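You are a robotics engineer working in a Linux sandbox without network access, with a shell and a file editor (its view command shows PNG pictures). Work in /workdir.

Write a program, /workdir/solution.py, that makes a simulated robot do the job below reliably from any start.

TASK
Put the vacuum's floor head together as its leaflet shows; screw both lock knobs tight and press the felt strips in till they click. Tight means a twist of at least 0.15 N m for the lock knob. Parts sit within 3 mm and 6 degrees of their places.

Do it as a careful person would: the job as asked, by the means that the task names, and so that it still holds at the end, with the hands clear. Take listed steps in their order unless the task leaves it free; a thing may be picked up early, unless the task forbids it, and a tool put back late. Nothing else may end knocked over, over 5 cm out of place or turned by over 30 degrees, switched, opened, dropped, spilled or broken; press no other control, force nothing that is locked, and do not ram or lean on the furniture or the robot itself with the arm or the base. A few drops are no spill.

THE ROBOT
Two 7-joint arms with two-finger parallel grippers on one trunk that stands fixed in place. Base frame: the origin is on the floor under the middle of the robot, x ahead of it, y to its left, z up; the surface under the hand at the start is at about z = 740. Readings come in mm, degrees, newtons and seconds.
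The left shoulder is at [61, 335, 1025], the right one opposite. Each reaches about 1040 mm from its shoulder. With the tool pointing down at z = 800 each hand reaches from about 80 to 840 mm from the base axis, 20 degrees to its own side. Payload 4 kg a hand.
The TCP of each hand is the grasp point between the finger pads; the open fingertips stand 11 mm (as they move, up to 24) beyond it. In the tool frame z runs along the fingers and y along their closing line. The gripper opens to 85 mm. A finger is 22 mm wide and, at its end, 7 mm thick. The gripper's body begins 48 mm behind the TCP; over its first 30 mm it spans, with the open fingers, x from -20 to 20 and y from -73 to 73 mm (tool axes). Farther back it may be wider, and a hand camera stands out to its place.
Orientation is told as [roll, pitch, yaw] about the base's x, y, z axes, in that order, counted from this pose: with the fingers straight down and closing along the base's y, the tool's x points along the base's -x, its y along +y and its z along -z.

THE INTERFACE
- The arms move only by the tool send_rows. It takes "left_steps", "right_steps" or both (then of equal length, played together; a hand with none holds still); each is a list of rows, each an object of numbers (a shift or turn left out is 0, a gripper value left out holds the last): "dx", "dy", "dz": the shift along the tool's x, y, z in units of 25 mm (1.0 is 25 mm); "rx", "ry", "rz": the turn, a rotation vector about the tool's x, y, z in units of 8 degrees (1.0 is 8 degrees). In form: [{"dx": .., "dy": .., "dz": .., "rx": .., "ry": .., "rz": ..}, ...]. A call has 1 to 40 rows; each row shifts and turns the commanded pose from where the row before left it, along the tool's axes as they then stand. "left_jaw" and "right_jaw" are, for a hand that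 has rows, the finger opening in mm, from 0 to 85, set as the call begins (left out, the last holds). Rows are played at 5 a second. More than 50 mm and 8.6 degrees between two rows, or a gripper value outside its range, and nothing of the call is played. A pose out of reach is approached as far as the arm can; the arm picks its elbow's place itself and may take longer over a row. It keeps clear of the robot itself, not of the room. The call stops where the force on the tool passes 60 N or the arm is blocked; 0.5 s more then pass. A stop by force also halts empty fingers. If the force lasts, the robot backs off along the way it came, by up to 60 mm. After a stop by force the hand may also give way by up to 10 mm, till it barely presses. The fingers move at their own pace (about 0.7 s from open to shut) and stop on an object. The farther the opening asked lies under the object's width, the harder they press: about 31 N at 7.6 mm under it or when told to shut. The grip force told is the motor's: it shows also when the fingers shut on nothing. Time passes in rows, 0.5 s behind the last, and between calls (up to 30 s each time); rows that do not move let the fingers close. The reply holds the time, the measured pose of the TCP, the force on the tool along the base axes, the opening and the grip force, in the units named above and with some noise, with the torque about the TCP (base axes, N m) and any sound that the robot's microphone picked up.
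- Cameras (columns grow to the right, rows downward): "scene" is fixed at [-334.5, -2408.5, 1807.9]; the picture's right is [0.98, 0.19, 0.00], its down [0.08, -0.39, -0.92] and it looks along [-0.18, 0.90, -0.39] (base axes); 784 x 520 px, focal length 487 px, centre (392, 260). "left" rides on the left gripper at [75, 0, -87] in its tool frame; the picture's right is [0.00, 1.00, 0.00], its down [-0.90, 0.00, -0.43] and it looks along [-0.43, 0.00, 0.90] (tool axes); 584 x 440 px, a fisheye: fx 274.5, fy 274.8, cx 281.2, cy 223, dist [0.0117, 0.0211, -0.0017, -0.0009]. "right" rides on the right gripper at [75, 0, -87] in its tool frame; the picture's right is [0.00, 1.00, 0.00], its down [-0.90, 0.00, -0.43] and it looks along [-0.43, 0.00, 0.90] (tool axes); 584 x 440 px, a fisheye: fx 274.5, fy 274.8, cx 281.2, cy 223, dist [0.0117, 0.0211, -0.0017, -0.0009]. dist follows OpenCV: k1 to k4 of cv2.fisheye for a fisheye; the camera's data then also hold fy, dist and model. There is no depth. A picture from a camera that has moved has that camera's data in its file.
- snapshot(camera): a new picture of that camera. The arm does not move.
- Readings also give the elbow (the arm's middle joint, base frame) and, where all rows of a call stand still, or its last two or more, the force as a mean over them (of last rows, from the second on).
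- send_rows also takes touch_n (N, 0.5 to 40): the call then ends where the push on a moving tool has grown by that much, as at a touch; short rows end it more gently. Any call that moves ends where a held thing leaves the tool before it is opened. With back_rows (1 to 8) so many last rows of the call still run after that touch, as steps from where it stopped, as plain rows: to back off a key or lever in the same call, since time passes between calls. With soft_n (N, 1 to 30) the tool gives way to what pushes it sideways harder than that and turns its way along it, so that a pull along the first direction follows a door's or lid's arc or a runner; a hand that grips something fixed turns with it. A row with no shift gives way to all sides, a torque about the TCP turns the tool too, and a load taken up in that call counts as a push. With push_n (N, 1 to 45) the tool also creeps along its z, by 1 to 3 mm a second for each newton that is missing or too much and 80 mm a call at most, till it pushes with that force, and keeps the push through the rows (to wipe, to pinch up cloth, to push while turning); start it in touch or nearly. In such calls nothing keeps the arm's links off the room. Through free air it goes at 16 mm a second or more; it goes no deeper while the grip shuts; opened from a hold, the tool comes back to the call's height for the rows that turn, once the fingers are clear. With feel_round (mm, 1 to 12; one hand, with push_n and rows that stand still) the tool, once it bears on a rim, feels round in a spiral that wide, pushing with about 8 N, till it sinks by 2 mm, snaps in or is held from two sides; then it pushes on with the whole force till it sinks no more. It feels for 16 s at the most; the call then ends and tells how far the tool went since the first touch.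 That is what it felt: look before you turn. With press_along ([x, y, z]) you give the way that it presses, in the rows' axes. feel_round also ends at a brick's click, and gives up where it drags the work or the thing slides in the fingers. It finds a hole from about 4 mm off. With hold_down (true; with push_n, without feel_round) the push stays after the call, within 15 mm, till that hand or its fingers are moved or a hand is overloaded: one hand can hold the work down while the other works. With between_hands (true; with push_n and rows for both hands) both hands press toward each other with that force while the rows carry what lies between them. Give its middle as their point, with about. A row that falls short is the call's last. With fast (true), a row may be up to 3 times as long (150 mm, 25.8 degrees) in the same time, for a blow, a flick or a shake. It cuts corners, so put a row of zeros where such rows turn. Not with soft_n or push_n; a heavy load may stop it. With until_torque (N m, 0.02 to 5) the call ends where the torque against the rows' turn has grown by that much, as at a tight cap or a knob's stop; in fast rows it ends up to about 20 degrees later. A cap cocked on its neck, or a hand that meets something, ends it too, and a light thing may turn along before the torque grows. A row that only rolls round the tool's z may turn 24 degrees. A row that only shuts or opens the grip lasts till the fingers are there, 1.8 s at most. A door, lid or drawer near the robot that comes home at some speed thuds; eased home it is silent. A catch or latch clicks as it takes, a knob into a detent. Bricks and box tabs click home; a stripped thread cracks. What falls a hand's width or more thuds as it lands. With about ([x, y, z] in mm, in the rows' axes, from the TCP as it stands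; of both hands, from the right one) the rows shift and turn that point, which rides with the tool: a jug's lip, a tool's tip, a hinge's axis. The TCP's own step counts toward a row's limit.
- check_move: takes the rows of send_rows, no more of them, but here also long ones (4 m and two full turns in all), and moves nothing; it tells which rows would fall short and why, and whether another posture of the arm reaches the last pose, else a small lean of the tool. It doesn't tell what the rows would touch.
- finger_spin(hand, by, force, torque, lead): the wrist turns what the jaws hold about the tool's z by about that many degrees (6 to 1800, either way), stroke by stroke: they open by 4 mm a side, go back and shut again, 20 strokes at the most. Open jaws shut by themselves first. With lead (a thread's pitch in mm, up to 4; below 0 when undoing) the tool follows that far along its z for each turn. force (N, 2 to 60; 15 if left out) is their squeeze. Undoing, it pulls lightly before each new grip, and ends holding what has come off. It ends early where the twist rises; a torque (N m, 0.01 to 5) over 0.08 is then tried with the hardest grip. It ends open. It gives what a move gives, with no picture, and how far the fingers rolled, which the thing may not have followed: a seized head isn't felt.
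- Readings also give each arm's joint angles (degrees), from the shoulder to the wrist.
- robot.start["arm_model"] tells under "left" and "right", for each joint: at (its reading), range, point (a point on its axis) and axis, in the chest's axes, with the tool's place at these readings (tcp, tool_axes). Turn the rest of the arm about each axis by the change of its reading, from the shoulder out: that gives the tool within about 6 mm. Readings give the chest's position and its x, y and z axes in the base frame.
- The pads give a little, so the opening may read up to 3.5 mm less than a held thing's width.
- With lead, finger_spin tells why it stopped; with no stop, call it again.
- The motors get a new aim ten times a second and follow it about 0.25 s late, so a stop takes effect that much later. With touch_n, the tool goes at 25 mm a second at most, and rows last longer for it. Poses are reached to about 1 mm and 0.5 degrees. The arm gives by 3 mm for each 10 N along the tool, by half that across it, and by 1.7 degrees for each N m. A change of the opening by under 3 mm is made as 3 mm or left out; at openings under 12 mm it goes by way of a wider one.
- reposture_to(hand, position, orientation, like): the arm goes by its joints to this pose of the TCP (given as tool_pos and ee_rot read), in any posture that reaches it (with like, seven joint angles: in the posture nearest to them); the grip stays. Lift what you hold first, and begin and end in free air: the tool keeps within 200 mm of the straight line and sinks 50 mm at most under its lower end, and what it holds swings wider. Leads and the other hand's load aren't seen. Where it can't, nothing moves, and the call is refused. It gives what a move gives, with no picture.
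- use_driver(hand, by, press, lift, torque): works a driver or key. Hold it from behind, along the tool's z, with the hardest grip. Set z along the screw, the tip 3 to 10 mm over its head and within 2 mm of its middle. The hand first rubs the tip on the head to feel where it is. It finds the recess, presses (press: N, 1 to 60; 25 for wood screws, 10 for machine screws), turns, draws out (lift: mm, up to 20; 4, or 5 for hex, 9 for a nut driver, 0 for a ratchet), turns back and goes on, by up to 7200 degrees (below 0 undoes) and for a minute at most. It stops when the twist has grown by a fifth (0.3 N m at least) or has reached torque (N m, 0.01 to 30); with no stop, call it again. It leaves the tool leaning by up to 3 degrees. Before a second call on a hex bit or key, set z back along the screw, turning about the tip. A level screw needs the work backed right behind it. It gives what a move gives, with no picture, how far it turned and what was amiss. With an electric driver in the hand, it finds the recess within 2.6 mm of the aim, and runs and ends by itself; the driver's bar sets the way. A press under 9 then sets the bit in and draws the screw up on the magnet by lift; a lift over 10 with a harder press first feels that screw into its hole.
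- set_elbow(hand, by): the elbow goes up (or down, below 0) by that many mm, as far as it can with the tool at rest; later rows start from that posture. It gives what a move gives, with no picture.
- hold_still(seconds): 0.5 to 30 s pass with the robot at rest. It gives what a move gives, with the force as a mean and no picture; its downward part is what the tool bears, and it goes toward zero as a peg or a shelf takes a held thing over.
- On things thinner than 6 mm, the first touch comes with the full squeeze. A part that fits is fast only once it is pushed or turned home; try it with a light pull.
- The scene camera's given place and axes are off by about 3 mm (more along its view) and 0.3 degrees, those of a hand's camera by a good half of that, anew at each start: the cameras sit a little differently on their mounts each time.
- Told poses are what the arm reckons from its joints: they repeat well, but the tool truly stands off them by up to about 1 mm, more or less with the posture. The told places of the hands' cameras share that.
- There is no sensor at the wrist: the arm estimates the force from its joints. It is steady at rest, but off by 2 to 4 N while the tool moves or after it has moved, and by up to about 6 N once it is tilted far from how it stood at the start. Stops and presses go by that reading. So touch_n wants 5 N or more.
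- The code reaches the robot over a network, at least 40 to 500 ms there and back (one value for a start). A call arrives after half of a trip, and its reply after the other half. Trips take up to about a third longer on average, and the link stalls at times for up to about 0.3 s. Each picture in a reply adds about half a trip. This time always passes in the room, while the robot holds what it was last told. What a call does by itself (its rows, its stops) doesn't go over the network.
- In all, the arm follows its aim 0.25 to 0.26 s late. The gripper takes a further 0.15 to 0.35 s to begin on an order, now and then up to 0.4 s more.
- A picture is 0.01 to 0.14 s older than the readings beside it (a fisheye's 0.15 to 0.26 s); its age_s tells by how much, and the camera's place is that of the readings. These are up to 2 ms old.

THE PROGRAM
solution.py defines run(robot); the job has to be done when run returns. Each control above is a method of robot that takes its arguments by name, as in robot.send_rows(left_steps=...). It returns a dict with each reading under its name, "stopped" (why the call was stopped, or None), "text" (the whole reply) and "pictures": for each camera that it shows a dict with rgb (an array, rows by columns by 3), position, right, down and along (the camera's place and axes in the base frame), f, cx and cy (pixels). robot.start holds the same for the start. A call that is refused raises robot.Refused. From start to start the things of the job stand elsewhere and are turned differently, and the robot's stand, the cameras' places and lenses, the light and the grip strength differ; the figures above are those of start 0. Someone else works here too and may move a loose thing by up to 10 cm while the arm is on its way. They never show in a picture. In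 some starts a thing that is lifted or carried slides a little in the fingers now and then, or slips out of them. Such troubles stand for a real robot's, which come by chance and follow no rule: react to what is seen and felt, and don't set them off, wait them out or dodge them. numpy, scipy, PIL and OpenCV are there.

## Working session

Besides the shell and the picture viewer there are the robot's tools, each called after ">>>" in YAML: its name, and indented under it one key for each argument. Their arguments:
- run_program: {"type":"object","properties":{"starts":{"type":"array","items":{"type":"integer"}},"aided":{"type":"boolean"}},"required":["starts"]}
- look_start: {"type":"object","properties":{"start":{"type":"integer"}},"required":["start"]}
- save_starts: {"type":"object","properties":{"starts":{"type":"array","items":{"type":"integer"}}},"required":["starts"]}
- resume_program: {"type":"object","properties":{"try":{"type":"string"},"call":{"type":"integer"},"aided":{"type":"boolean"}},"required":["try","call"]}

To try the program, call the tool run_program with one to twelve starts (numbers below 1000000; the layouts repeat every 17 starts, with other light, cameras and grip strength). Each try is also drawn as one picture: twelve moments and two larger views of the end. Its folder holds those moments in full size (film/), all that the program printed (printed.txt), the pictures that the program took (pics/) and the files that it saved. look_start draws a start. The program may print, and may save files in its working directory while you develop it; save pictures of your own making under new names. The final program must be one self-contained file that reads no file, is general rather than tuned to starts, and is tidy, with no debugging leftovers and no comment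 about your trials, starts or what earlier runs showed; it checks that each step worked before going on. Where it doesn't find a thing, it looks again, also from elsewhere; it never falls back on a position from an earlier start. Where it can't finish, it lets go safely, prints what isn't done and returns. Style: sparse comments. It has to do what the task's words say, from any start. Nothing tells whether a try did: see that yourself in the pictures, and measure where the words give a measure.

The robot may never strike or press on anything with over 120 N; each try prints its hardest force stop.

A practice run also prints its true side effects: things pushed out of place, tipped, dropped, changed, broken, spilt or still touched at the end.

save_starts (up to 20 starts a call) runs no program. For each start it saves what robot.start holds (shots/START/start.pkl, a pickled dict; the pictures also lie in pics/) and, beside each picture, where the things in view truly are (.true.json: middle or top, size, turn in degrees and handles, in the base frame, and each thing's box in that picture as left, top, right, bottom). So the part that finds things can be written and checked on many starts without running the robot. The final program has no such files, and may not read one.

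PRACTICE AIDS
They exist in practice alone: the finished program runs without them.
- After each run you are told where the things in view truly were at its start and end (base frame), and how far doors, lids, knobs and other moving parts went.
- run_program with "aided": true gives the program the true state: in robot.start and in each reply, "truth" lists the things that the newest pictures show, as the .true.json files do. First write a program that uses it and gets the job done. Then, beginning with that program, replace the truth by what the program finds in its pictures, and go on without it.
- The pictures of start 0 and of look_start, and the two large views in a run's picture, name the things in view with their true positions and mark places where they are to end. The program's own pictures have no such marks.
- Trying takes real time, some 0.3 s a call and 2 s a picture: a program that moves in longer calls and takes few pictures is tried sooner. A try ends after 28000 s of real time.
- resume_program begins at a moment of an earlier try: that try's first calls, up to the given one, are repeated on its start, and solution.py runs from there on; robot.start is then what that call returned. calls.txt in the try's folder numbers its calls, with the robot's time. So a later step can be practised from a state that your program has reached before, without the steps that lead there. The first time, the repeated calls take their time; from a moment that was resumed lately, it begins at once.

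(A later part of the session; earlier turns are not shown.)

```bash
cd /workdir/dev; sed -n 620,1130p final.py
```

```text
        way = (way * way).sum(2).astype(np.complex64)
        size = np.sqrt(np.abs(way)) + 1e-3
        way *= np.clip((size - 1) / 4, 0, 1) / size / cv2.dilate(size, np.ones((3, 3))) * self.open
        return cv2.GaussianBlur(way.real, (0, 0), 1) + 1j * cv2.GaussianBlur(way.imag, (0, 0), 1)

    def weigh_colours(self, known=()):
        """Works out the odds. A colour counts for nothing where the known bodies should show one like it."""
        v = (tints(self.rgb) - self.wood).astype(np.float32)
        _, expected = self.cast(self.coarse_rays @ self.pose[:3, :3].T, known)
        fits = {colour: likelihood(v, mixture) for colour, mixture in COLOURS.items()}
        explained = {colour: own * cv2.resize(cv2.dilate(np.uint8(expected == colour), None), own.shape[::-1])
                     for colour, own in fits.items()}
        for colour, own in fits.items():
            alike = {c for group in ALIKE if colour in group for c in group} | {colour}
            rival = np.max([f for c, f in fits.items() if c not in alike | BLENDS], axis=0)
            double = 4 * np.max([explained[c] for c in alike], axis=0)
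            ratio = np.minimum(own / (rival + 0.01), np.maximum(own / (double + 0.01), 1))
            self._odds[colour] = (np.tanh(np.log(ratio) / 3) * self.open * 127).astype(np.int8)

    def odds(self, name):
        """Per pixel, from -1 to 1: is it this colour rather than another?"""
        if not self._odds:
            self.weigh_colours()
        return self._odds[name] / np.float32(127)


def edge_terms(view, body, others, spread):
    """What a picture says about a body: points, px per mm, misses in px, weights and the share borne out."""
    points, uv, normals, gain, length = view.edges(body, others)
    if len(points) < 4:
        return points, gain, length * 0, length * 0, np.zeros(2)
    offsets, clear = view.edge_offsets(uv, normals, spread)
    weights = length * clear / (1 + (offsets / spread / 0.7) ** 2) * min(0.7, 150 / len(points)) / spread ** 2
    return points, gain, offsets, weights, np.array([length @ (clear * np.exp(-0.8 * offsets ** 2)), length.sum()])


def levers(points, gain, about):
    """Pixels per mm and per degree of a motion in the frame `about`."""
    axes = about[:3, :3]
    return np.c_[gain @ axes, np.cross(points - about[:3, 3], gain) @ axes * np.pi / 180]


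def fit(body, views, others=(), slack=(5, 5, 5, 10, 10, 10), spreads=(3, 2, 1.4, 1, 0.8), about=None, start=None):
    """Moves the body until its edges lie on the pictures' edges.

    slack says how far it may be from the given pose, in the frame `about`. Returns the pose and the share of
    its edges that the pictures bear out.
    """
    shape, given = body
    about = given @ shift(*shape.middle) if about is None else about
    prior = 1 / np.square(slack, dtype=float)
    v = np.zeros(6) if start is None else untwist(inv(about) @ start @ inv(given) @ about)
    pose, borne = about @ twist(v) @ inv(about) @ given, np.ones(2)
    for spread in spreads:
        matrix, vector, borne = np.diag(prior), -prior * v, np.array([0, 1e-6])
        for view in views:
            points, gain, offsets, weights, share = edge_terms(view, Body(shape, pose), others, spread)
            rows = levers(points, gain, about @ shift(*v[:3]))
            matrix += rows.T @ (rows * weights[:, None])
            vector += rows.T @ (weights * offsets)
            borne += share
        step = np.linalg.solve(matrix, vector)
        v = np.r_[v[:3] + step[:3], untwist(turn(step[3:], 1) @ turn(v[3:], 1))[3:]]
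        pose = about @ twist(v) @ inv(about) @ given
    return pose, borne[0] / borne[1]


def calibrate(views, shell, height_slack=5):
    """Finds the shell's pose together with how the camera truly sits on the hand."""
    slack = np.r_[20, 20, height_slack, 0.15, 0.15, 10, 2, 2, 2, 0.2, 0.2, 0.2,
                  np.tile(np.repeat([0.25, 0.05], 3), len(views))]
    prior, v = 1 / slack ** 2, np.zeros(len(slack))
    for spread in (5, 4, 4, 3, 3, 2.5, 2.5, 2, 2, 1.5, 1.5, 1.2, 1, 0.8, 0.8):
        matrix, vector, borne = np.diag(prior), -prior * v, np.array([0, 1e-6])
        pose = shell @ twist(v[:6])
        for k, view in enumerate(views):
            own = slice(12 + 6 * k, 18 + 6 * k)
            view.set_mount(twist(v[6:12] + v[own]))
            points, gain, offsets, weights, share = edge_terms(view, Body(SHELL, pose), (), spread)
            rows = np.zeros((len(points), len(v)))
            rows[:, :6] = levers(points, gain, pose)
            rows[:, 6:12] = rows[:, own] = -levers(points, gain, view.pose)
            matrix += rows.T @ (rows * weights[:, None])
            vector += rows.T @ (weights * offsets)
            borne += share
        v += np.linalg.solve(matrix, vector)
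    return shell @ twist(v[:6]), twist(v[6:12]), borne[0] / borne[1]


# Finding things

EDGE_WORTH = 12
FACES = np.vstack([np.eye(3), 1e-4 - np.eye(3)])


def twists(vs):
    poses = np.tile(np.eye(4), (len(vs), 1, 1))
    poses[:, :3, :3], poses[:, :3, 3] = Rotation.from_rotvec(vs[:, 3:], degrees=True).as_matrix(), vs[:, :3]
    return poses


class Evidence:
    """The colour maps of a shape round a place, and maps of how far off other bodies block the sight."""

    def __init__(self, shape, place, views, others, board=None, reach=15):
        self.shape, self.others, self.views, self.maps, self.depths = shape, others, [], [], []
        self.names, self.index = np.unique(shape.skin_sample[3], return_inverse=True)
        for view in views:
            uv = np.dstack(np.meshgrid(*(np.arange(0, n, 2) for n in view.open.shape[::-1])))
            sight = place - view.eye
            rays = view.coarse_rays @ view.pose[:3, :3].T
            near = (rays @ unit(sight) > np.cos(np.arctan((shape.radius + reach) / norm(sight))))
            near &= view.open[::2, ::2] > 0
            if near.sum() < 20:
                continue
            if board is not None:
                near[near] = view.over_table(uv[near], board)
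            depth = np.full(near.shape, FAR)
            depth[near] = view.cast(rays[near], others)[0]
            near, depth = (cv2.erode(np.float32(m).repeat(2, 0).repeat(2, 1), np.ones((2, 2))) for m in (near, depth))
            self.views.append(view)
            self.depths.append(depth)
            self.maps.append(np.array([view.odds(name) * near for name in self.names], np.float16))

    def match(self, poses):
        """For each pose: a score from colours and edges, the share of right colours, and the area in view."""
        if len(poses) > 200:
            return in_chunks(self.match, poses, 200)
        points, normals, areas, _, seen = self.shape.skin_sample
        creases, ways, lengths = self.shape.edge_sample
        world = np.float32(apply(poses, np.vstack([points, creases, creases + ways])))
        colour, edges, whole = np.zeros(len(poses)), np.zeros(len(poses)), np.full(len(poses), 1e-6)
        cuts = len(points), len(points) + len(creases)
        for view, maps, depth in zip(self.views, self.maps, self.depths):
            eye = np.einsum('nij,ni->nj', poses[:, :3, :3], view.eye - poses[:, :3, 3])
            side = ((eye - self.shape.middle) @ DIRECTIONS.T).argmax(1)
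            sight = np.float32(eye[:, None] - points)
            weight = np.maximum((sight * normals).sum(2), 0) / norm(sight, axis=2) ** 3 * areas * seen[side]
            weight *= view.focal[0] ** 2
            uv = view.project(world)
            on_skin, on_edge, ahead = np.split(uv, cuts, 1)
            clear = np.split(norm(world - np.float32(view.eye), axis=2) < depth[view.pixels(uv)] + 2, cuts, 1)
            values = np.float32(maps[(self.index, *view.pixels(on_skin))]) * clear[0]
            colour += (weight * values).sum(1)
            whole += (weight * (values != 0)).sum(1)
            way = (ahead - on_edge) @ np.array([1, -1j], np.complex64)
            along = (view.grain[view.pixels(on_edge)] * way * way).real / (np.abs(way) + 1e-6)
            edges += ((along - 0.25 * np.abs(way)) * lengths[side] * clear[1]).sum(1)
        return colour + EDGE_WORTH * edges, colour / whole, whole

    def middle(self, place):
        """Where the rays through the middle of the colour patch meet."""
        guess = place
        for _ in range(4):
            matrix = np.diag([1e-3, 1e-3, 0.15])
            vector = matrix @ guess
            for view, maps, depth in zip(self.views, self.maps, self.depths):
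                own = maps[list(self.names).index(self.shape.solids[0].colour)]
                rows, columns = np.nonzero((own > 0.3) & (depth > norm(guess - view.eye) - 5))
                rays = view.rays(np.c_[columns, rows])
                rays = rays[norm(np.cross(rays, place - view.eye), axis=1) < self.shape.radius]
                if len(rays) > 10:
                    across = np.eye(3) - np.outer(*[unit(rays.mean(0))] * 2)
                    matrix, vector = matrix + across, vector + across @ view.eye
            place = np.linalg.solve(matrix, vector)
        return place

    def sift(self, pose, slack, about=None, rounds=7):
        """Improves the pose by drawing poses round it and keeping the best."""
        about = shift(*apply(pose, self.shape.middle)) if about is None else about
        rng, mean, root = np.random.default_rng(0), np.zeros(6), np.diag(np.array(slack, float))
        for _ in range(rounds):
            vs = mean + rng.standard_normal((70, 6)) @ root.T
            score, _, whole = self.match(about @ twists(vs) @ inv(about) @ pose)
            best = vs[np.argsort(0.002 * whole.mean() * ((vs / slack) ** 2).sum(1) - score)[:12]]
            root = np.linalg.cholesky(0.7 * (best - mean).T @ (best - mean) / 12 + 0.15 * root @ root.T)
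            mean = best.mean(0)
        return about @ twist(mean) @ inv(about) @ pose


Finding = namedtuple('Finding', 'pose colour edges score')


def finding(evidence, pose, slack, about=None):
    """Refines a pose by colours, then by edges."""
    about = shift(*apply(pose, evidence.shape.middle)) if about is None else about
    pose, support = fit(Body(evidence.shape, pose), evidence.views, evidence.others, slack, (2, 1.4, 1, 0.8, 0.8),
                        about, evidence.sift(pose, slack, about))
    (score,), (colour,), _ = evidence.match(pose[None])
    return Finding(pose, colour, support, score)


def distinct(shape, poses, scores, count):
    """The best few poses that are unlike each other."""
    chosen = []
    for k in np.argsort(-scores):
        if all(np.hypot(*apart(shape, poses[k], other) * (4, 1)) > 28 for other in chosen):
            chosen.append(poses[k])
            if len(chosen) == count:
                break
    return chosen


def small_findings(shape, place, views, others, board, floor):
    """Poses of a small thing near the place, flat on each of its sides or tilted any way."""
    middle = Evidence(shape, place, views, others, board).middle(place)
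    evidence, found = Evidence(shape, middle, views, others, board), []
    tilted = [(DIRECTIONS[:30], False, 8), (DIRECTIONS[30::2], False, 6)]
    for ups, flat, count in [([up], True, 3) for up in FACES] + tilted:
        poses = np.array([shift(*centre) @ turn(Z, yaw) @ swing(up, Z) @ shift(*-shape.middle)
                          for up in ups for yaw in range(0, 360, 15) for centre in (middle, place)])
        if flat:
            poses[:, 2, 3] += floor(place) - apply(poses, shape.skin)[:, :, 2].min(1)
        slack = (4, 4, 0.6, 0.3, 0.3, 10) if flat else (4, 4, 4, 12, 12, 12)
        found += [finding(evidence, pose, slack) for pose in distinct(shape, poses, evidence.match(poses)[0], count)]
    return evidence, found


def large_findings(shape, place, views, others, board):
    """Poses of a large thing that lies roughly level, with its middle up to a hand's width from the place."""
    evidence = Evidence(shape, np.r_[place[:2], board[2, 3] + 30], views, others, board, reach=120)
    turns = np.array([turn(Z, yaw) @ shift(*-shape.middle) for yaw in range(0, 360, 12)])
    poses = np.concatenate([shift(place[0] + x, place[1] + y, board[2, 3] + z) @ turns for x, y, z in itertools.product(
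        range(-108, 109, 24), range(-108, 109, 24), (15, 45))])
    rough = [evidence.sift(pose, (14, 14, 12, 7, 7, 6), rounds=10)
             for pose in distinct(shape, poses, evidence.match(poses)[0], 6)]
    if shape is BRUSH:
        rough += [pose @ shift(y=6) @ turn(Z, 180) @ shift(y=-6) for pose in rough]
    return evidence, [finding(evidence, pose, (4, 4, 4, 2.5, 2.5, 2)) for pose in rough]


def gap_to(bodies, shape, pose):
    """How far a thing is from the nearest of the bodies; below 0 where it cuts into one."""
    skin = apply(pose, (BRISTLES if shape is BRUSH else shape).skin_sample[0])
    return min(body.shape.distance(apply(inv(body.pose), skin)).min() for body in bodies)


def search(shape, place, views, others, board, floor):
    """The best pose of a thing that lies near the place. floor gives the height under points."""
    if shape.large:
        evidence, found = large_findings(shape, place, views, others, board)
    else:
        evidence, found = small_findings(shape, place, views, others, board, floor)
    most = max(max(f.score for f in found), 1)
    supports = others + [Body(BOARD, board), Body(TABLE, board)]

    def merit(f):
        afloat = abs(gap_to(supports, shape, f.pose))
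        return (0.7 * f.score / most + 1.2 * f.edges + 0.04 * (abs(f.pose[2, :3]).max() > 0.9995)
                + 0.08 * (upright(shape, f.pose)[2, 2] > 0.55) - 0.02 * min(max(afloat - 2, 0), 8))

    return refine(evidence, max(found, key=merit).pose)


def top_side(pose):
    """The axis of a pose that points most upward."""
    return max(FACES, key=lambda way: pose[2, :3] @ way)


def refine(evidence, pose):
    """Fits a thing anew near a known pose; what is nearly level is taken to lie level."""
    shape = evidence.shape
    pose = upright(shape, pose)
    up = pose[:3, :3] @ top_side(pose)
    if angle(up, Z) < (1.5 if shape.large else 7):
        middle = shift(*apply(pose, shape.middle))
        found = finding(evidence, middle @ swing(up, Z) @ inv(middle) @ pose, (2, 2, 0.5, 0.2, 0.2, 4))
    else:
        found = finding(evidence, pose, (2, 2, 2, *[2 if shape.large else 5] * 3))
    return found._replace(pose=upright(shape, found.pose))


def best_views(place, views, count):
    """Near views of a place, from different sides."""
    views, chosen = [v for v in views if v.shows(place + 12 * np.vstack([np.eye(3), -np.eye(3)])).all()], []
    while views and len(chosen) < count:
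        chosen.append(min(views, key=lambda v: norm(v.eye - place) * (1 + angle(v.eye - place, Z) ** 2 / 6000) * (
            1 + sum(max(0, 1 - angle(v.eye - place, c.eye - place) / 25) for c in chosen))))
        views.remove(chosen[-1])
    return chosen


def twins(shape):
    """The turns that leave a shape looking the same, besides spinning a round one."""
    half_turns = {MOTOR: [Y], BLOCK: [Z], FELT: [Z], IDLER: [Z], ROLLER: [Z], WHEEL: [Z]}.get(shape, [])
    return [np.eye(4)] + [shift(*shape.middle) @ turn(axis, 180) @ shift(*-shape.middle) for axis in half_turns]


SPIN_AXIS = {KNOB: Z, IDLER: Y, ROLLER: Y, WHEEL: Y, BRUSH: Y}


def has_axle(shape):
    return SPIN_AXIS.get(shape) is Y


def nearest_twin(shape, pose, other):
    """The pose that looks the same and is turned least from the other one."""
    poses = [pose @ twin for twin in twins(shape)]
    if shape in SPIN_AXIS:
        axis = SPIN_AXIS[shape]
        poses = [frame((swing(other[:3, :3] @ axis, p[:3, :3] @ axis) @ other)[:3, :3], p[:3, 3]) for p in poses]
    return max(poses, key=lambda p: np.trace(p[:3, :3].T @ other[:3, :3]))


def upright(shape, pose):
    pose = max((pose @ twin for twin in twins(shape)), key=lambda p: p[2, 2] + 1e-3 * p[1, 1])
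    if has_axle(shape):
        pose = nearest_twin(shape, pose, turn(Z, heading(pose[:3, 1]) - 90))
    return pose


def apart(shape, a, b):
    """Distance and angle between two poses of a shape."""
    a = nearest_twin(shape, a, b)
    return np.array([norm(apply(a, shape.middle) - apply(b, shape.middle)), norm(untwist(inv(a) @ b)[3:])])


MARKINGS = {MOTOR: ('steel', 'grey', 'brass'), WHEEL: ('rubber', 'grey'),
            KNOB: ('blue', 'brass'), FELT: ('red', 'dark')}


def spots(shape, views, others, grids, count, board=None):
    """The places on level grids, one over another, where the pictures agree most on a patch of the shape's colours."""
    points, colours = grids.reshape(-1, 3), MARKINGS.get(shape, [shape.solids[0].colour])
    total, seen = np.zeros(len(points)), 0.7
    for view in views:
        uv, open_ = view.project(points), view.shows(points) & (norm(points - view.eye, axis=1) < 430)
        open_[open_] = ~view.hidden(points[open_], others)
        if board is not None:
            open_ &= view.over_table(uv, board)
        total = total + open_ * np.max([view.odds(colour)[view.pixels(uv)] for colour in colours], axis=0).clip(0)
        seen = seen + open_
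    cell = norm((grids[0, 0, 1] - grids[0, 0, 0])[:2])
    patches = np.array([cv2.GaussianBlur(share, (0, 0), 5 / cell) - cv2.GaussianBlur(share, (0, 0), shape.radius / cell)
                        for share in np.float32(total / seen).reshape(grids.shape[:3])])
    patch, layer = patches.max(0), patches.argmax(0)
    peaks = np.argwhere((patch == cv2.dilate(patch, np.ones((7, 7)))) & (patch > 0.06))
    return [grids[layer[i, j], i, j] for i, j in sorted(peaks, key=lambda p: -patch[tuple(p)])[:count]]


# The arms

STILL = {'dx': 0.0}
KNOB_PITCH = 1.0
STICTION = np.repeat([0.7, 0.15], 3)
MOST_LAG = np.array([2, 2, 1.5, 0.7, 0.7, 0.7])
ELBOW_UP = [-50, 10, 0, 105, 0, 65, 0]


def close_to(a, b, mm=10, degrees=2.5):
    miss = untwist(inv(a) @ b)
    return norm(miss[:3]) < mm and norm(miss[3:]) < degrees


def between(a, b, step):
    """Poses along the straight line from a to b."""
    offset, rotation = b[:3, 3] - a[:3, 3], untwist(b @ inv(a))[3:]
    n = int(np.ceil(max(norm(offset) / step, norm(rotation) / 8, 1e-3)))
    return [shift(*offset * k / n) @ turned(a, turn(rotation, k / n)) for k in range(1, n + 1)]


class Arm:
    def __init__(self, robot, side):
        self.robot, self.side = robot, side
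        self.out = 1 if side == 'left' else -1
        self.home = tool_pose((280, self.out * 600, 1030), self.out * 230)
        start = robot.start
        model = start['arm_model'][side]
        joints = np.array(model['point']) @ np.array(start['chest axes']) + start['chest position']
        self.shoulder = joints[1]
        self.upper, self.fore = norm(joints[3] - joints[1]), norm(joints[5] - joints[3])
        self.hand = norm(np.subtract(model['tcp'], model['point'][5]))
        self.mount, self.offset, self.clicked = np.eye(4), np.zeros(3), False
        self.wood = wood_tint(start['pictures'][side]['rgb'])
        self.read(start)
        self.aim, self.lag = self.pose, np.zeros(6)
        self.camera = inv(self.pose) @ camera_pose(start['pictures'][side])
        self.first_view = self.view(start)

    def read(self, reply):
        roll, pitch, yaw = reply[self.side + '_ee_rot']
        position = reply[self.side + '_tool_pos'] + self.offset
        self.pose = shift(*position) @ turn(Z, yaw) @ turn(Y, pitch) @ turn(X, roll) @ DOWN
        self.gap = reply[self.side + '_finger_gap']
        self.squeeze = reply[self.side + '_finger_force']
        self.joints = np.array(reply[self.side + '_joint angles'], float)
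        self.clicked |= re.search('heard:.*(snap|click)', reply['text']) is not None
        return reply

    def wrist(self, tools):
        """Stretch of the arm (1 is straight), bend and roll of the wrist, with the elbow up."""
        line = tools[..., :3, 3] - self.hand * tools[..., :3, 2] - self.shoulder
        length = norm(line, axis=-1, keepdims=True).clip(150, self.upper + self.fore - 0.01)
        way = unit(line)
        up = unit(Z - way * way[..., 2:])
        along = (self.upper ** 2 - self.fore ** 2 + length ** 2) / (2 * length)
        rise = np.sqrt(np.maximum(self.upper ** 2 - along ** 2, 0))
        elbow = along * way + rise * unit(up + 0.2 * self.out * np.cross(up, way))
        forearm = np.einsum('...i,...ij->...j', unit(line - elbow), tools[..., :3, :3])
        return norm(line, axis=-1) / (self.upper + self.fore), angle(forearm, Z), -heading(forearm.T)

    def strain(self, tools):
        """Grows toward the limits of the arm; below 1 the pose is within them."""
        stretch, bend, roll = self.wrist(tools)
        wrist = tools[..., :3, 3] - self.hand * tools[..., :3, 2]
        own = np.array([tools[..., :3, 3], wrist, 0.8 * wrist + 0.2 * self.shoulder])[..., None, :2]
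        other = np.linspace(self.shoulder, self.home[:3, 3], 4)[:, :2] * (1, -1)
        ahead, room = own[:2, ..., 0, 0].min(0), norm(own - other, axis=-1).min((0, -1))
        return np.max([(stretch - 0.89) / 0.1, (0.52 - stretch) / 0.15, (bend - 92) / 18, (35 - bend) / 22,
                       (abs(roll) - 125) / 38, (270 - ahead) / 130, (400 - room) / 160], axis=0).clip(0)

    def eased(self, tool):
        """The pose, leaning toward the shoulder as much as it takes to reach it."""
        axis = unit(np.cross(tool[:3, 3] - self.shoulder, Z))
        for lean in range(0, 40, 3):
            leaning = turned(tool, turn(axis, lean))
            if self.wrist(leaning)[0] < 0.985:
                break
        return leaning

    def rows(self, poses):
        steps = [untwist(inv(a) @ b) / (25, 25, 25, 8, 8, 8) for a, b in zip([self.aim] + poses, poses)]
        return [dict(zip(('dx', 'dy', 'dz', 'rx', 'ry', 'rz'), map(float, step))) for step in steps]

    def send(self, rows, jaw=None, **options):
        if jaw is not None:
            options[self.side + '_jaw'] = float(np.clip(jaw, 0, 85))
        try:
            return self.read(self.robot.send_rows(**{self.side + '_steps': rows}, **options))
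        except self.robot.Refused as refusal:
            raise Trouble(f'a move was refused: {refusal}') from None

    def play(self, poses, jaw=None, **options):
        """Runs through the poses, a row each. Returns why it stopped early, if it did."""
        for first in range(0, len(poses), 40):
            start, some = self.aim, poses[first:first + 40]
            stopped = self.send(self.rows(some), jaw, **options)['stopped']
            self.aim = some[-1]
            way, rotation = (self.aim - start)[:3, 3], untwist(self.aim @ inv(start))[3:]
            if stopped:
                share = way @ (self.pose - start)[:3, 3] / (way @ way + 1e-6)
                self.aim = shift(*way * share) @ turned(start, turn(rotation, np.clip(share, 0, 1)))
            if not close_to(self.aim, self.pose, 5 + norm(way) / 100) or 'measured one' in (stopped or ''):
                self.aim, stopped = self.pose, stopped or 'it fell short'
            if stopped:
                return stopped
        return None

    def move(self, goal, step=20, jaw=None, **options):
        return self.play(between(self.aim, goal, step), jaw, **options)

    def route(self, a, b, step, wound):
        """Poses from a to b, rolling the way round that the last joint allows; wound is about its angle at a."""
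        (yaw_a, lean_a), (yaw_b, lean_b) = yaw_and_lean(a), yaw_and_lean(b)
        roll = self.wrist(a)[2]
        roll += 360 * round((wound - roll) / 360)

        def poses(by):
            n = int(np.ceil(max(norm(b[:3, 3] - a[:3, 3]) / step, np.hypot(by, norm(lean_b - lean_a)) / 7.5, 1)))
            return [tool_pose(a[:3, 3] + (b - a)[:3, 3] * t, yaw_a + by * t, lean_a + (lean_b - lean_a) * t)
                    for t in np.arange(1, n + 1) / n]

        def final_roll(path):
            return abs(np.unwrap([roll] + [self.wrist(p)[2] for p in path], period=360)[-1])

        return min((poses(wrap(yaw_b - yaw_a) + k) for k in (0, -360, 360)), key=final_roll)

    def legs(self, stops, step=35):
        """The way through (pose, height) stops: each time up to that height, across and down. Height 0: straight."""
        legs, here, wound = [], self.aim, self.out * self.joints[6]
        for goal, height in stops:
            if height and not close_to(here, shift(z=(here - goal)[2, 3]) @ goal, 4):
                over = [self.eased(shift(z=max(0, height - p[2, 3])) @ p) for p in (here, goal)]
                legs += [between(here, over[0], 25), self.route(*over, step, wound)]
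                here, wound = over[1], self.wrist(goal)[2]
            legs.append(between(here, goal, 20))
            here = goal
        return legs

    def in_reach(self, stops):
        legs = self.legs(stops)
        every = 1 + sum(map(len, legs)) // (40 - len(legs))
        rows = self.rows([pose for leg in legs for pose in leg[(len(leg) - 1) % every::every]])
        try:
            return 'fall short' not in self.robot.check_move(**{self.side + '_steps': rows})['text']
        except self.robot.Refused:
            return True

    def can_follow(self, stops):
        """Can the arm go through the stops? If not from here, an empty hand tries from its usual posture."""
        if self.in_reach(stops):
            return True
        if close_to(self.aim, self.home) or (self.squeeze > 5 and self.gap > 3):
            return False
        self.park()
        return self.in_reach(stops)

    def follow(self, goal, height, jaw=None, step=35):
        stopped = self.play(sum(self.legs([(goal, height)], step), []) + [goal], jaw)
        # Rows add up in the robot, so what is missed beyond stiction is drift in the reckoned aim.
        miss = untwist(inv(self.aim) @ self.pose)
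        self.aim, self.lag = self.aim @ twist(miss - miss.clip(-STICTION, STICTION)), np.zeros(6)
        return stopped

    def travel(self, goal, height, jaw=None, step=35):
        if not self.can_follow([(goal, height)]):
            raise OutOfReach(f'the {self.side} hand cannot get there')
        stopped = self.follow(goal, height, jaw, step)
        if stopped == 'it fell short' and close_to(self.aim, goal, 15, 10):
            stopped = self.move(goal)
        if stopped:
```

```bash
cd /workdir/dev; sed -n 1130,1620p final.py
```

```text
        if stopped:
            raise Trouble(f'the {self.side} hand did not get there: {stopped}')

    def park(self):
        """Takes the hand up and out to its side, and the arm into its usual posture."""
        for _ in range(3):
            if not close_to(self.aim, self.home):
                self.follow(self.home, 930)
        usual = close_to(self.aim, self.home) and self.joints[5] > 0 and abs(self.joints[2]) < 70
        if not usual and self.pose[2, 3] > 930 and self.reposture():
            self.follow(self.home, 930)
        if not close_to(self.aim, self.home, 80, 90):
            raise Trouble(f'the {self.side} hand does not come clear')

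    def reposture(self):
        places = (280, 600, 1030), (480, 380, 1080), (450, 650, 1000)
        for yaw, (x, y, z) in itertools.product((230, 150, 300), places):
            with suppress(self.robot.Refused):
                self.read(self.robot.reposture_to(hand=self.side, position=[x, self.out * y, z],
                                                  orientation=[0, 0, wrap(self.out * yaw)], like=ELBOW_UP))
                self.aim = self.pose
                return True
        return False

    def close_in(self, poses, step=8, **options):
        """Goes through the poses one by one, making up at each for the miss at the last."""
        for pose in poses:
            stopped = self.move(pose @ twist(self.lag), step, **options)
            if stopped:
                return stopped
            self.lag = np.clip(self.lag + 0.7 * untwist(inv(self.pose) @ pose), -MOST_LAG, MOST_LAG)
        return None

    def jaws(self, opening):
        self.send([STILL] * 5, opening)

    def holds(self, width, askew=False):
        return -3.5 < self.gap - width < (9 if askew else 2) and self.squeeze > 5

    def spin(self, degrees, torque):
        try:
            reply = self.read(self.robot.finger_spin(hand=self.side, by=degrees, torque=torque,
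                                                     lead=KNOB_PITCH if degrees > 0 else -KNOB_PITCH))
        except self.robot.Refused as refusal:
            raise Trouble(f'the wrist cannot turn here: {refusal}') from None
        self.aim = self.pose
        return reply.get('fingers rolled', 0), reply['stopped'] or ''

    def view(self, reply):
        picture = reply['pictures'][self.side]
        told = shift(*self.offset) @ camera_pose(picture)
        return View(picture, told, told @ inv(self.camera), self.gap, self.mount, self.wood)

    def look(self):
        self.read(self.robot.hold_still(seconds=1.0))
        return self.view(self.robot.snapshot(camera=self.side))

    def viewpoint(self, target, roll, distance, slant=20, lean=(0, 0)):
        """A pose from which the camera sees the target, with about this roll of the wrist."""
        spot = self.camera[:3, 3] + distance * np.array([-np.sin(np.radians(slant)), 0, np.cos(np.radians(slant))])
        outward = target - self.shoulder
        tool = tool_pose(target, heading(outward) + 180 - roll) @ turn(X, lean[0]) @ turn(Y, lean[1])
        axis = unit(np.cross(outward, Z))
        poses = [turned(tool, turn(axis, extra)) @ shift(*-spot) for extra in (0, 5, -5, 10, -10, 16, -16, 22, 28, 35)]
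        return next((p for p in poses if self.strain(p) < 0.9), min(poses, key=self.strain))


# Grips

Grip = namedtuple('Grip', 'axis width point depth cost feel', defaults=[0])
GRIPS = {
    THROAT: [Grip(Y, 37.8, (10, 0, 22), 5, 0), Grip(Z, 34.8, (12, 0, 17.4), 5, 0.5),
             Grip(X, 47.8, (0, 0, 17.4), 5, 2)],
    MOTOR: [Grip(X, 25.4, (0, 0, 11), 3, 0), Grip(Z, 19.6, (0, 0, 10), 4, 0.5), Grip(Y, 54.8, (0, -7.8, 10), 4, 2)],
    BLOCK: [Grip(X, 22, (0, y, 31), 3.5, 0) for y in (-2.5, -0.5, 0.5, 2.5)] + [
        Grip(X, 22, (0, 0, 21), 3, 0.2), Grip(Y, 12, (0, 0, 21), 5, 0.2), Grip(Z, 34.9, (0, 0, 17.5), 3, 1)],
    IDLER: [Grip(Y, 5.8, (-6, 0, 0), -4.8, 0, 1.2), Grip(X, 23.5, (0, 0, 0), 3, 0.5)],
    BRUSH: [Grip(X, 34, (0, y, 0), 7, abs(y) / 15) for y in (0, -25, 25, -50, 50)],
    WHEEL: [Grip(Y, 13.8, (0, 0, 0), -8, 0), Grip(X, 47.6, (0, 0, 0), 4, 0.5)],
    ROLLER: [Grip(Y, 19.8, (0, 0, 0), -4.5, 0, 1.6), Grip(X, 19.6, (0, 0, 0), 4, 0.5)],
    PLATE: [Grip(X, 7.6, (17, 0, 9), 4, 0)],
    KNOB: [Grip(Y, 25.4, (0, 0, 6.5), 4, 0), Grip(Z, 11.6, (0, 0, 5.9), 3, 1)],
    FELT: [Grip(X, 11.7, (0, 0, 6), 3, 0), Grip(Y, 59.7, (0, 0, 4.7), 3, 0.5), Grip(Z, 9.5, (0, 0, 4.7), 3, 0.5)],
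}
LEANS = [0, 5, -5, 10, -10, 16, -16, 23, -23] + list(range(30, 331, 15))
Hold = namedtuple('Hold', 'tool width cost feel square')
Pinch = namedtuple('Pinch', 'rank cost width tool setting')
Plan = namedtuple('Plan', 'arm hold opening pick target cost')


def bites(shape, tool, width, reach):
    """Do both pads meet the shape at its widest, and not just with their rims?"""
    x, y, z = np.meshgrid(np.arange(-9, 10, 2), (-width / 2, width / 2), np.arange(-22, 9) - 0.5)
    gaps = shape.distance(apply(tool, np.c_[x.ravel(), y.ravel(), z.ravel() + reach])).reshape(x.shape)
    return ((gaps < gaps.min((1, 2), keepdims=True).clip(0.1) + 0.12) & (z < -2)).sum((1, 2)).min() >= 3


@lru_cache(maxsize=None)
def holds(shape):
    """The ways to hold a shape by two of its faces, as poses of the tool in its frame."""
    found = []
    asides = {KNOB: (0, 4, -4, 7, -7), FELT: (0, 5, -5)}.get(shape, (0,))
    for grip, lean, short, aside in itertools.product(GRIPS[shape], LEANS, (0, 1.5, 3, 4.5, 6, 8, 10), asides):
        if (lean and grip.axis is SPIN_AXIS.get(shape)) or ((short > 6 or aside) and lean < 30):
            continue
        along, tip = apply(turn(grip.axis, lean), X if grip.axis is Z else -Z), tip_depth(grip.width)
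        axes = np.c_[np.cross(grip.axis, along), grip.axis, along]
        tool = frame(axes, grip.point) @ shift(aside, 0, grip.depth - short - tip)
        skin = apply(inv(tool), shape.skin)
        pressed = ((abs(skin[:, 0]) < 11) & (skin[:, 2] < tip) & (abs(shape.normals @ grip.axis) > 0.85)
                   & (abs(abs(skin[:, 1]) - grip.width / 2) < (5 if shape is BRUSH else 1.5)))
        area = min(shape.areas[pressed & (side * skin[:, 1] > 0)].sum() for side in (-1, 1))
        if (area > 25 and bites(shape, tool, grip.width, tip + grip.feel)
                and gripper(round(grip.width + 3)).distance(apply(inv(tool), shape.surface)).min() > 0.8):
            cost = grip.cost + 0.12 * (short + abs(aside)) + 20 / area
            found += [Hold(tool @ turn(Z, flip), grip.width, cost, grip.feel, True) for flip in (0, 180)]
    return found


def pinch(arms, body, setting):
    """The pinch of a thing at this yaw, lean, offset and depth of the tool; None if it would not hold."""
    (shape, pose), (yaw, *lean, aside, depth) = body, setting
    tool = tool_pose(apply(pose, shape.middle), yaw, (*lean, 0))
    points = apply(inv(tool) @ pose, (BRISTLES if shape is BRUSH else shape).surface)
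    beyond = np.maximum(abs(points[:, 0] - aside) - 11, points[:, 2] - depth)
    pinched, firmly = points[beyond < 0], points[beyond < -2]
    if len(firmly) < 10:
        return None
    y = pinched[:, 1]
    a, b = pinched[y < y.min() + 1].mean(0), pinched[y > y.max() - 1].mean(0)
    width, askew = np.ptp(y), angle(b - a, Y)
    taper = np.ptp(points[beyond < 1, 1]) - np.ptp(firmly[:, 1])
    if not (4 < width < 70 and askew < min(35, 1000 / shape.radius) and taper < 2.5):
        return None
    tool = tool @ shift(aside, y.min() + width / 2, depth - tip_depth(width))
    strain = min(arm.strain(np.array([tool, tool @ turn(Z, 180)])).min() for arm in arms)
    cost = askew / 20 + taper + norm((a + b)[::2]) / 20 + (abs(4 - depth) + abs(aside)) / 10
    return Pinch(cost + norm(lean) / 15 + 1.5 * strain ** 2, cost, width, tool, setting) if strain < 0.95 else None


def pinches(arms, body, others):
    """The best ways to pinch a thing as it lies: from a coarse choice, refined where room is short."""
    leans = [(0, 0)] + [apply(turn(Z, way), lean * X)[:2] for lean in (10, 22, 36) for way in range(0, 360, 45)]
    settings = [(yaw, *lean, aside, depth) for yaw, lean, aside, depth in itertools.product(
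        range(0, 180, 10), leans, (0, 4, -4, 8, -8), (4, 1, -2, -5))]
    rng, tried, free = np.random.default_rng(0), [], []
    for spread in (1, 0.8, 0.6, 0.4, 0.3, 0.2):
        for option in sorted(filter(None, (pinch(arms, body, s) for s in settings)), key=lambda option: option.rank):
            room = clearance(option.tool, option.width + 3.5, others)
            tried.append((option.rank + 2.5 * max(0, 1.2 - room), option.setting))
            free += [option] * bool(room > 0.6)
            if len(free) >= 60 and spread == 1:
                break
        if sum(option.cost < 1.5 for option in free) >= 10:
            break
        best = [setting for _, setting in sorted(tried, key=lambda entry: entry[0])[:30]]
        settings = np.repeat(best, 20, 0) + rng.standard_normal((20 * len(best), 5)) * spread * (6, 5, 5, 2, 2)
    return [Hold(inv(body.pose) @ option.tool @ turn(Z, flip), option.width, option.cost, 0, False)
            for option in sorted(free, key=lambda option: option.rank)[:60] for flip in (0, 180)]


def variants(shape, pose):
    """The poses in which a shape looks the same as in this one, and a small cost for each."""
    spins = range(0, 360, 15) if shape in SPIN_AXIS else [0]
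    options = [(pose @ twin @ turn(SPIN_AXIS.get(shape, Z), spin), (k > 0) + (spin > 0))
               for k, twin in enumerate(twins(shape)) for spin in spins]
    poses, changes = map(np.array, zip(*options))
    return poses, changes * (0.6 if has_axle(shape) else 0)


def tilt(tools):
    return angle(tools[..., :3, 2], -Z)


def clearance(tool, gap, bodies):
    """How near the hand comes to any of the bodies, in mm, up to 10."""
    hand, least = gripper(round(gap)), 10
    for shape, pose in bodies:
        relative = inv(tool) @ pose
        if least > -3 and hand.distance(apply(relative, [shape.middle]))[0] < shape.radius + least:
            points = apply(relative, shape.surface)
            points = points[((points > hand.lo - least) & (points < hand.hi + least)).all(1)]
            least = min(least, shape.distance(apply(inv(relative), hand.corners)).min(),
                        hand.distance(points).min(initial=10))
    return least


def crowding(room):
    return np.inf if room < 0.6 else 1.5 / room


def best_opening(tool, hold, body, others):
    """The cost and the width of the opening with which the fingers best come down round a thing."""
    best = np.inf, 0
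    for extra in (6,) if hold.feel else (3.5, 6, 10, 16, 24):
        opening = min(hold.width + extra, 85)
        room = clearance(tool, opening, others)
        if room < 0.6:
            break
        best = min(best, (crowding(min(room, clearance(tool, opening, [body]) + 1)) + 0.4 * (extra < 6), opening))
    return best


def best_plan(arm_costs, body, ways, targets, target_costs, others, shunned, steepest, skews=(0,)):
    """The best of the ways to hold a thing, to take it and set it down at one of the targets; or None.

    shunned lists arms, poses of their tools and what it costs to come near these again; an infinite cost holds
    for any roll of the tool.
    """
    sources, source_costs = variants(body.shape, body.pose)

    def ranked(arm, tools, costs):
        strain, steep = arm.strain(tools), tilt(tools)
        costs = costs + 1.5 * strain ** 2 + steep / 25 + (steep / 40) ** 2
        costs[(strain >= 1) | (steep >= steepest)] = np.inf
        for who, pose, cost in shunned:
            alike = (tools[:, :3, :3] * pose[:3, :3]).sum(1) > 0.96
            near = (who is arm) & (norm((tools - pose)[:, :3, 3], axis=1) < 50)
            costs[near & alike[:, 2] & (alike[:, 0] | np.isinf(cost))] += cost
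        return [(costs[k], tools[k], k) for k in np.argsort(costs)[:5] if np.isfinite(costs[k])]

    def downward(poses, limit):
        alongs = np.reshape([hold.tool[:3, 2] for hold in ways], (-1, 3))
        return (alongs @ poses[:, 2, :3].T).min(1) < -np.cos(np.radians(limit))

    options = []
    for hold in itertools.compress(ways, downward(sources, steepest + max(skews)) & downward(targets, steepest)):
        tip = shift(z=tip_depth(hold.width) - 5)
        picks = np.concatenate([sources @ hold.tool @ tip @ turn(X, skew) @ inv(tip) for skew in skews])
        pick_costs = np.concatenate([source_costs + (skew / 12) ** 2 for skew in skews])
        if not hold.square:
            picks, pick_costs = picks[:1], pick_costs[:1]
        for arm, arm_cost in arm_costs.items():
            starts = ranked(arm, picks, pick_costs + arm_cost)
            ends = starts and ranked(arm, targets @ hold.tool, target_costs)
            if ends:
                options.append((hold.cost + starts[0][0] + ends[0][0], arm, hold, starts, ends))
    best, least, openings = None, np.inf, {}

    def pick_option(hold, cost, tool, k):
        if (id(hold), k) not in openings:
            openings[id(hold), k] = best_opening(tool, hold, body, others)
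        return cost + openings[id(hold), k][0], openings[id(hold), k][1], tool

    for bound, arm, hold, picks, places in sorted(options, key=lambda option: option[0]):
        if bound + 0.6 > least:
            break
        pick_cost, opening, pick = min((pick_option(hold, *pick) for pick in picks), key=lambda option: option[0])
        if hold.cost + pick_cost + places[0][0] < least:
            place_cost, k = min((cost + crowding(clearance(tool, hold.width + 4, others)), k)
                                for cost, tool, k in places)
            if hold.cost + pick_cost + place_cost < least:
                least = hold.cost + pick_cost + place_cost
                best = Plan(arm, hold, opening, pick, targets[k], least)
    return best


# The job

Step = namedtuple('Step', 'name shape seats entry rest', defaults=[0])
STEPS = [
    Step('suction throat', THROAT, [shift(33, 0, 4)], 7),
    Step('brush motor', MOTOR, [shift(25, -62.3, 16.5)], 7),
    Step('idler gear', IDLER, [shift(6.5, -94, 26.5)], 7),
    Step('bearing block', BLOCK, [shift(-18, y, 4) for y in (-110, 110)], 13),
    Step('brush roll', BRUSH, [shift(-18, 0, 26.5)], 17),
    Step('rear wheel', WHEEL, [shift(90, y, 34.8) for y in (-38, 38)], 30),
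    Step('front roller', ROLLER, [shift(-50, y, 36.6) for y in (-70, 70)], 7),
    Step('sole plate', PLATE, [shift(0, 0, 40)], 15),
    Step('lock knob', KNOB, [shift(48, y, 43) for y in (-100, 100)], 12, 6),
    Step('felt strip', FELT, [shift(17, y, 43) for y in (-58, 58)], 5, 1.6),
]
CRADLES = {IDLER: [shift(-117, -330, 18)], BRUSH: [shift(118, -278, 22)], PLATE: [shift(25, 278, 12.4)],
           WHEEL: [shift(-37, y, 25) for y in (-195, -260)], ROLLER: [shift(-117, y, 18) for y in (-195, -260)]}
CLEAR_HEIGHT = 72
HEIGHTS = (6, 18, 30, 42, 54)
SKEWS = (0, 10, -10, 20, -20)
MOST_GOES = 24
KNOB_TURNS = 1500, 3300


class Part:
    def __init__(self, step):
        self.step, self.shape, self.name = step, step.shape, step.name
        self.pose = self.seat = self.last_seen = self.taken_from = None
        self.held = self.width = self.gripped = self.first_seen = None
        self.fast, self.turned, self.goes, self.fumbles = False, 0, 0, 0
        self.shunned, self.sought_at, self.stops = [], [], {}


def convincing(found):
    return found.edges > 0.6 and found.colour > 0.4


def lies_level(shape, pose):
    return angle(upright(shape, pose)[:3, 2], Z) < (15 if shape is BRUSH else 4)


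def put_at(shape, places, turning=np.eye(4)):
    """The shape, turned like this, standing on each of the places."""
    pose = frame(turning[:3, :3]) @ shift(*-shape.middle)
    return places @ shift(z=-apply(pose, shape.surface)[:, 2].min()) @ pose


def let_down(shape, poses, costs):
    """Where a thing may be let go for it to end in one of the poses: just above, and a flat one also leaning."""
    middle, leans = shift(*shape.middle), {FELT: (0, 20, -20), KNOB: (0, 12, -12)}.get(shape, (0,))
    return (np.concatenate([shift(z=3) @ poses @ middle @ turn(Y, lean) @ inv(middle) for lean in leans]),
            np.concatenate([costs + abs(lean) / 16 for lean in leans]))


def next_aside(shape, stops):
    """Where to try next: beside the try that got deepest. A wheel that stops high up is off along its axle."""
    if not stops:
        return 0, 0
    deepest = min(stops.values())
    best = next(aside for aside, height in stops.items() if height < deepest + 3.5)
    weights = (1, 1) if not has_axle(shape) else (2.5, 1) if deepest > 10 and not shape.large else (1, 2.5)
    return min((aside for aside in itertools.product(range(-4, 5), repeat=2) if aside not in stops),
               key=lambda aside: norm(np.subtract(aside, best) * weights) + 0.1 * norm(aside))


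class Job:
    def __init__(self, robot):
        self.arms = [Arm(robot, 'left'), Arm(robot, 'right')]
        self.parts = [Part(step) for step in STEPS for _ in step.seats]
        self.shell = self.board = self.working = None

    # What is where

    def body(self, part):
        return Body(part.shape, part.pose if part.seat is None else self.shell @ part.seat)

    def things(self, *but):
        bodies = [self.body(part) for part in self.parts if part.pose is not None and part not in but]
        return [Body(SHELL, self.shell)] + [Body(BRISTLES if shape is BRUSH else shape, pose) for shape, pose in bodies]

    def scenery(self, *but):
        return self.things(*but) + [Body(BOARD, self.board), Body(TABLE, self.board)]

    def obstacles(self, *but):
        """The scenery and the leaflet, which stands behind whatever lies on the table."""
        rears = [apply(inv(self.board) @ part.pose, part.shape.corners)[:, 0].max() - LEAFLET.lo[0]
                 for part in self.parts if part.pose is not None and self.by_leaflet(part.pose[:3, 3])]
        return self.scenery(*but) + [Body(LEAFLET, self.board @ shift(x=max(rears, default=0)))]

    def closed(self):
        return any(part.shape is PLATE and part.seat is not None for part in self.parts)

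    def shell_body(self):
        return Body(CLOSED_SHELL if self.closed() else SHELL, shift(z=(self.board - self.shell)[2, 3]) @ self.shell)

    def seated(self):
        """The parts that lie in the shell in plain view."""
        return [part for part in self.parts if part.seat is not None and (part.step.rest or not self.closed())]

    def floor(self, points):
        """The height of what a thing would rest on there."""
        height = self.board[2, 3] + TABLE.hi[2]
        slabs = [(self.board, solid.lo, solid.hi) for solid in BOARD.solids[:2]]
        slabs.append((self.shell, (-64, -125), (64, 125, 43 if self.closed() else 4)))
        for pose, lo, hi in slabs:
            local = apply(inv(pose), points)[..., :2]
            height = np.where(((local > lo[:2]) & (local < hi[:2])).all(-1), pose[2, 3] + hi[2], height)
        return height

    def settled(self, shape, pose):
        """What lies in its cradle or flat on the board is at just that height."""
        surface = apply(pose, shape.surface)
        rise = self.floor(surface.mean(0)) - surface[:, 2].min()
        for cradle in CRADLES.get(shape, []):
            if norm((self.board @ cradle - pose)[:2, 3]) < (25 if shape is PLATE else 5):
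                rise = (self.board @ cradle - pose)[2, 3]
        return shift(z=rise) @ pose if abs(rise) < 2 and abs(pose[2, :3]).max() > 0.999 else pose

    def taken(self, part, pose):
        """Does another part lie where this one would be?"""
        middle = apply(pose, [part.shape.middle])
        return any(shape.distance(apply(inv(other), middle))[0] < (0 if shape.large else 3) or (
            shape is part.shape and apart(shape, other, pose)[0] < 10) for shape, other in self.things(part)[1:])

    def rests_at(self, part, seat):
        """Does the part lie in the seat, or on it and still to be fastened?"""
        place = self.shell @ seat
        off = untwist(inv(place) @ nearest_twin(part.shape, part.pose, place))
        return norm(off[:2]) < 2.5 and -2 < off[2] < 2 + part.step.rest * (not part.fast) and norm(off[3:]) < 4

    # Looking

    def use(self, arm):
        """Gives the work to this arm and takes the other one out of its way."""
        if self.working is not arm:
            self.arms[arm is self.arms[0]].park()
            self.working = arm
        return arm

    @property
    def height(self):
        return self.board[2, 3] + CLEAR_HEIGHT + 30

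    @property
    def middle(self):
        return apply(self.shell, (10, 0, 27))

    def views(self, arm, wishes):
        """Pictures from those of the viewpoints that the arm reaches."""
        views = []
        for wish in wishes:
            goal = self.use(arm).viewpoint(*wish)
            with suppress(OutOfReach):
                arm.travel(shift(z=max(0, self.height - 15 - goal[2, 3])) @ goal, self.height, jaw=85)
                views.append(arm.look())
        return views

    def close_views(self, arm, place, rolls, distance=170, slant=22):
        """Pictures of a place from several sides, steeper where the shell is in the way."""
        def hidden(wish):
            eye = (inv(self.shell) @ arm.viewpoint(*wish) @ arm.camera)[:3, 3]
            return SHELL.hides(eye, apply(inv(self.shell), [place]))[0]

        rolls = sorted(rolls, key=lambda roll: abs(roll - arm.wrist(arm.pose)[2]))
        return self.views(arm, [min(((place, roll, distance, slant * share) for share in (1, 0.5, 0)), key=hidden)
                                for roll in rolls])

    def sweep(self, arm, extra_roll=0):
        stops = ((-90, 60, -135), (-90, 300, -135), (110, 300, -135), (110, 300, 0), (-90, 300, 0), (-90, 60, 0))
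        return self.views(arm, [(apply(self.board, (x, arm.out * y, 0)), arm.out * (roll + extra_roll), 280, 8)
                                for x, y, roll in stops])

    def nearest_arm(self, place):
        return min(self.arms, key=lambda arm: abs(norm((place - arm.shoulder)[:2]) - 480) - 60 * (arm is self.working)
                   + max(0, -arm.out * place[1] - 150))

    def evidence(self, part, pose, views):
        return Evidence(part.shape, apply(pose, part.shape.middle), views, self.things(part), self.board)

    def against_scenery(self, views, *but):
        """The pictures, set to bring out what the known things do not explain."""
        for view in views:
            view.weigh_colours(self.scenery(*but))
        return views

    def find_shell(self, views):
        grids = np.dstack([*np.mgrid[250:900:8, -450:450:8], np.full((82, 113), 780)])[None]
        for arm, x in itertools.product(self.arms, (400, 600, 0)):
            for place in spots(SHELL, views, [], grids, 2):
                evidence = Evidence(SHELL, place, views, [], reach=80)
                poses = np.array([shift(*place[:2], 751) @ turn(Z, yaw) for yaw in range(0, 360, 10)])
                pose = evidence.sift(poses[evidence.match(poses)[0].argmax()], (25, 25, 1, 0.1, 0.1, 8), rounds=10)
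                both = [finding(evidence, evidence.sift(pose @ turn(Z, flip), (12, 12, 1, 0.1, 0.1, 4)),
                                (4, 4, 2, 0.1, 0.1, 2)) for flip in (0, 180)]
                found = max(both, key=lambda found: found.score)
                if found.colour > 0.6:
                    self.shell = self.board = level(found.pose)
                    return
            if x:
                with suppress(OutOfReach):
                    self.use(arm).travel(arm.viewpoint(np.array([x, arm.out * 120, 750]), -arm.out * 90, 380, 10), 1000)
                    views.append(arm.look())
        raise Trouble('the shell was not found')

    def feel_height(self, arm):
        """The shell's height, from a touch on its floor."""
        spot = tool_pose(apply(self.shell, (-25, 0, 3.2 + tip_depth(0))), 180)
        arm.travel(shift(z=10) @ spot, self.height, jaw=0)
        arm.move(shift(z=-8) @ spot, 1, touch_n=6)
        height = self.shell[2, 3] + (arm.pose - spot)[2, 3]
        arm.move(shift(z=60) @ spot)
        return height

    def calibrate(self, arm):
        """Measures how the hand's camera sits, and makes both arms agree on where the shell is."""
        sweep = ((140, (0, 0)), (90, (18, 0)), (30, (0, -20)), (-30, (0, 18)), (-90, (18, 0)), (-140, (-15, -15)))
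        views = self.views(arm, [(self.middle, arm.out * roll, 215, 15, lean) for roll, lean in sweep])
        shell, arm.mount, support = max((calibrate(views, self.shell @ shift(*nudge)) for nudge in (
            (0, 0, 0), (2, 2, 0), (-2, -2, 0))), key=lambda result: result[2])
        if support < 0.4:
            raise Trouble(f'the {arm.side} camera could not be calibrated')
        if arm is self.arms[0]:
            self.shell = level(shell)
        rise = self.feel_height(arm) - shell[2, 3]
        if abs(rise) < 3:
            shell, arm.mount, _ = calibrate(views, shift(z=rise) @ shell, 0.1)
        if arm is self.arms[0]:
            self.shell = self.board = level(shell)
        if not close_to(self.shell, shell, 6, 2):
            raise Trouble('the shell is no longer where it was')
        offset = (self.shell - shell)[:3, 3]
        arm.offset, arm.aim, arm.pose = arm.offset + offset, shift(*offset) @ arm.aim, shift(*offset) @ arm.pose
        for view in views:
            view.told = shift(*offset) @ view.told
```

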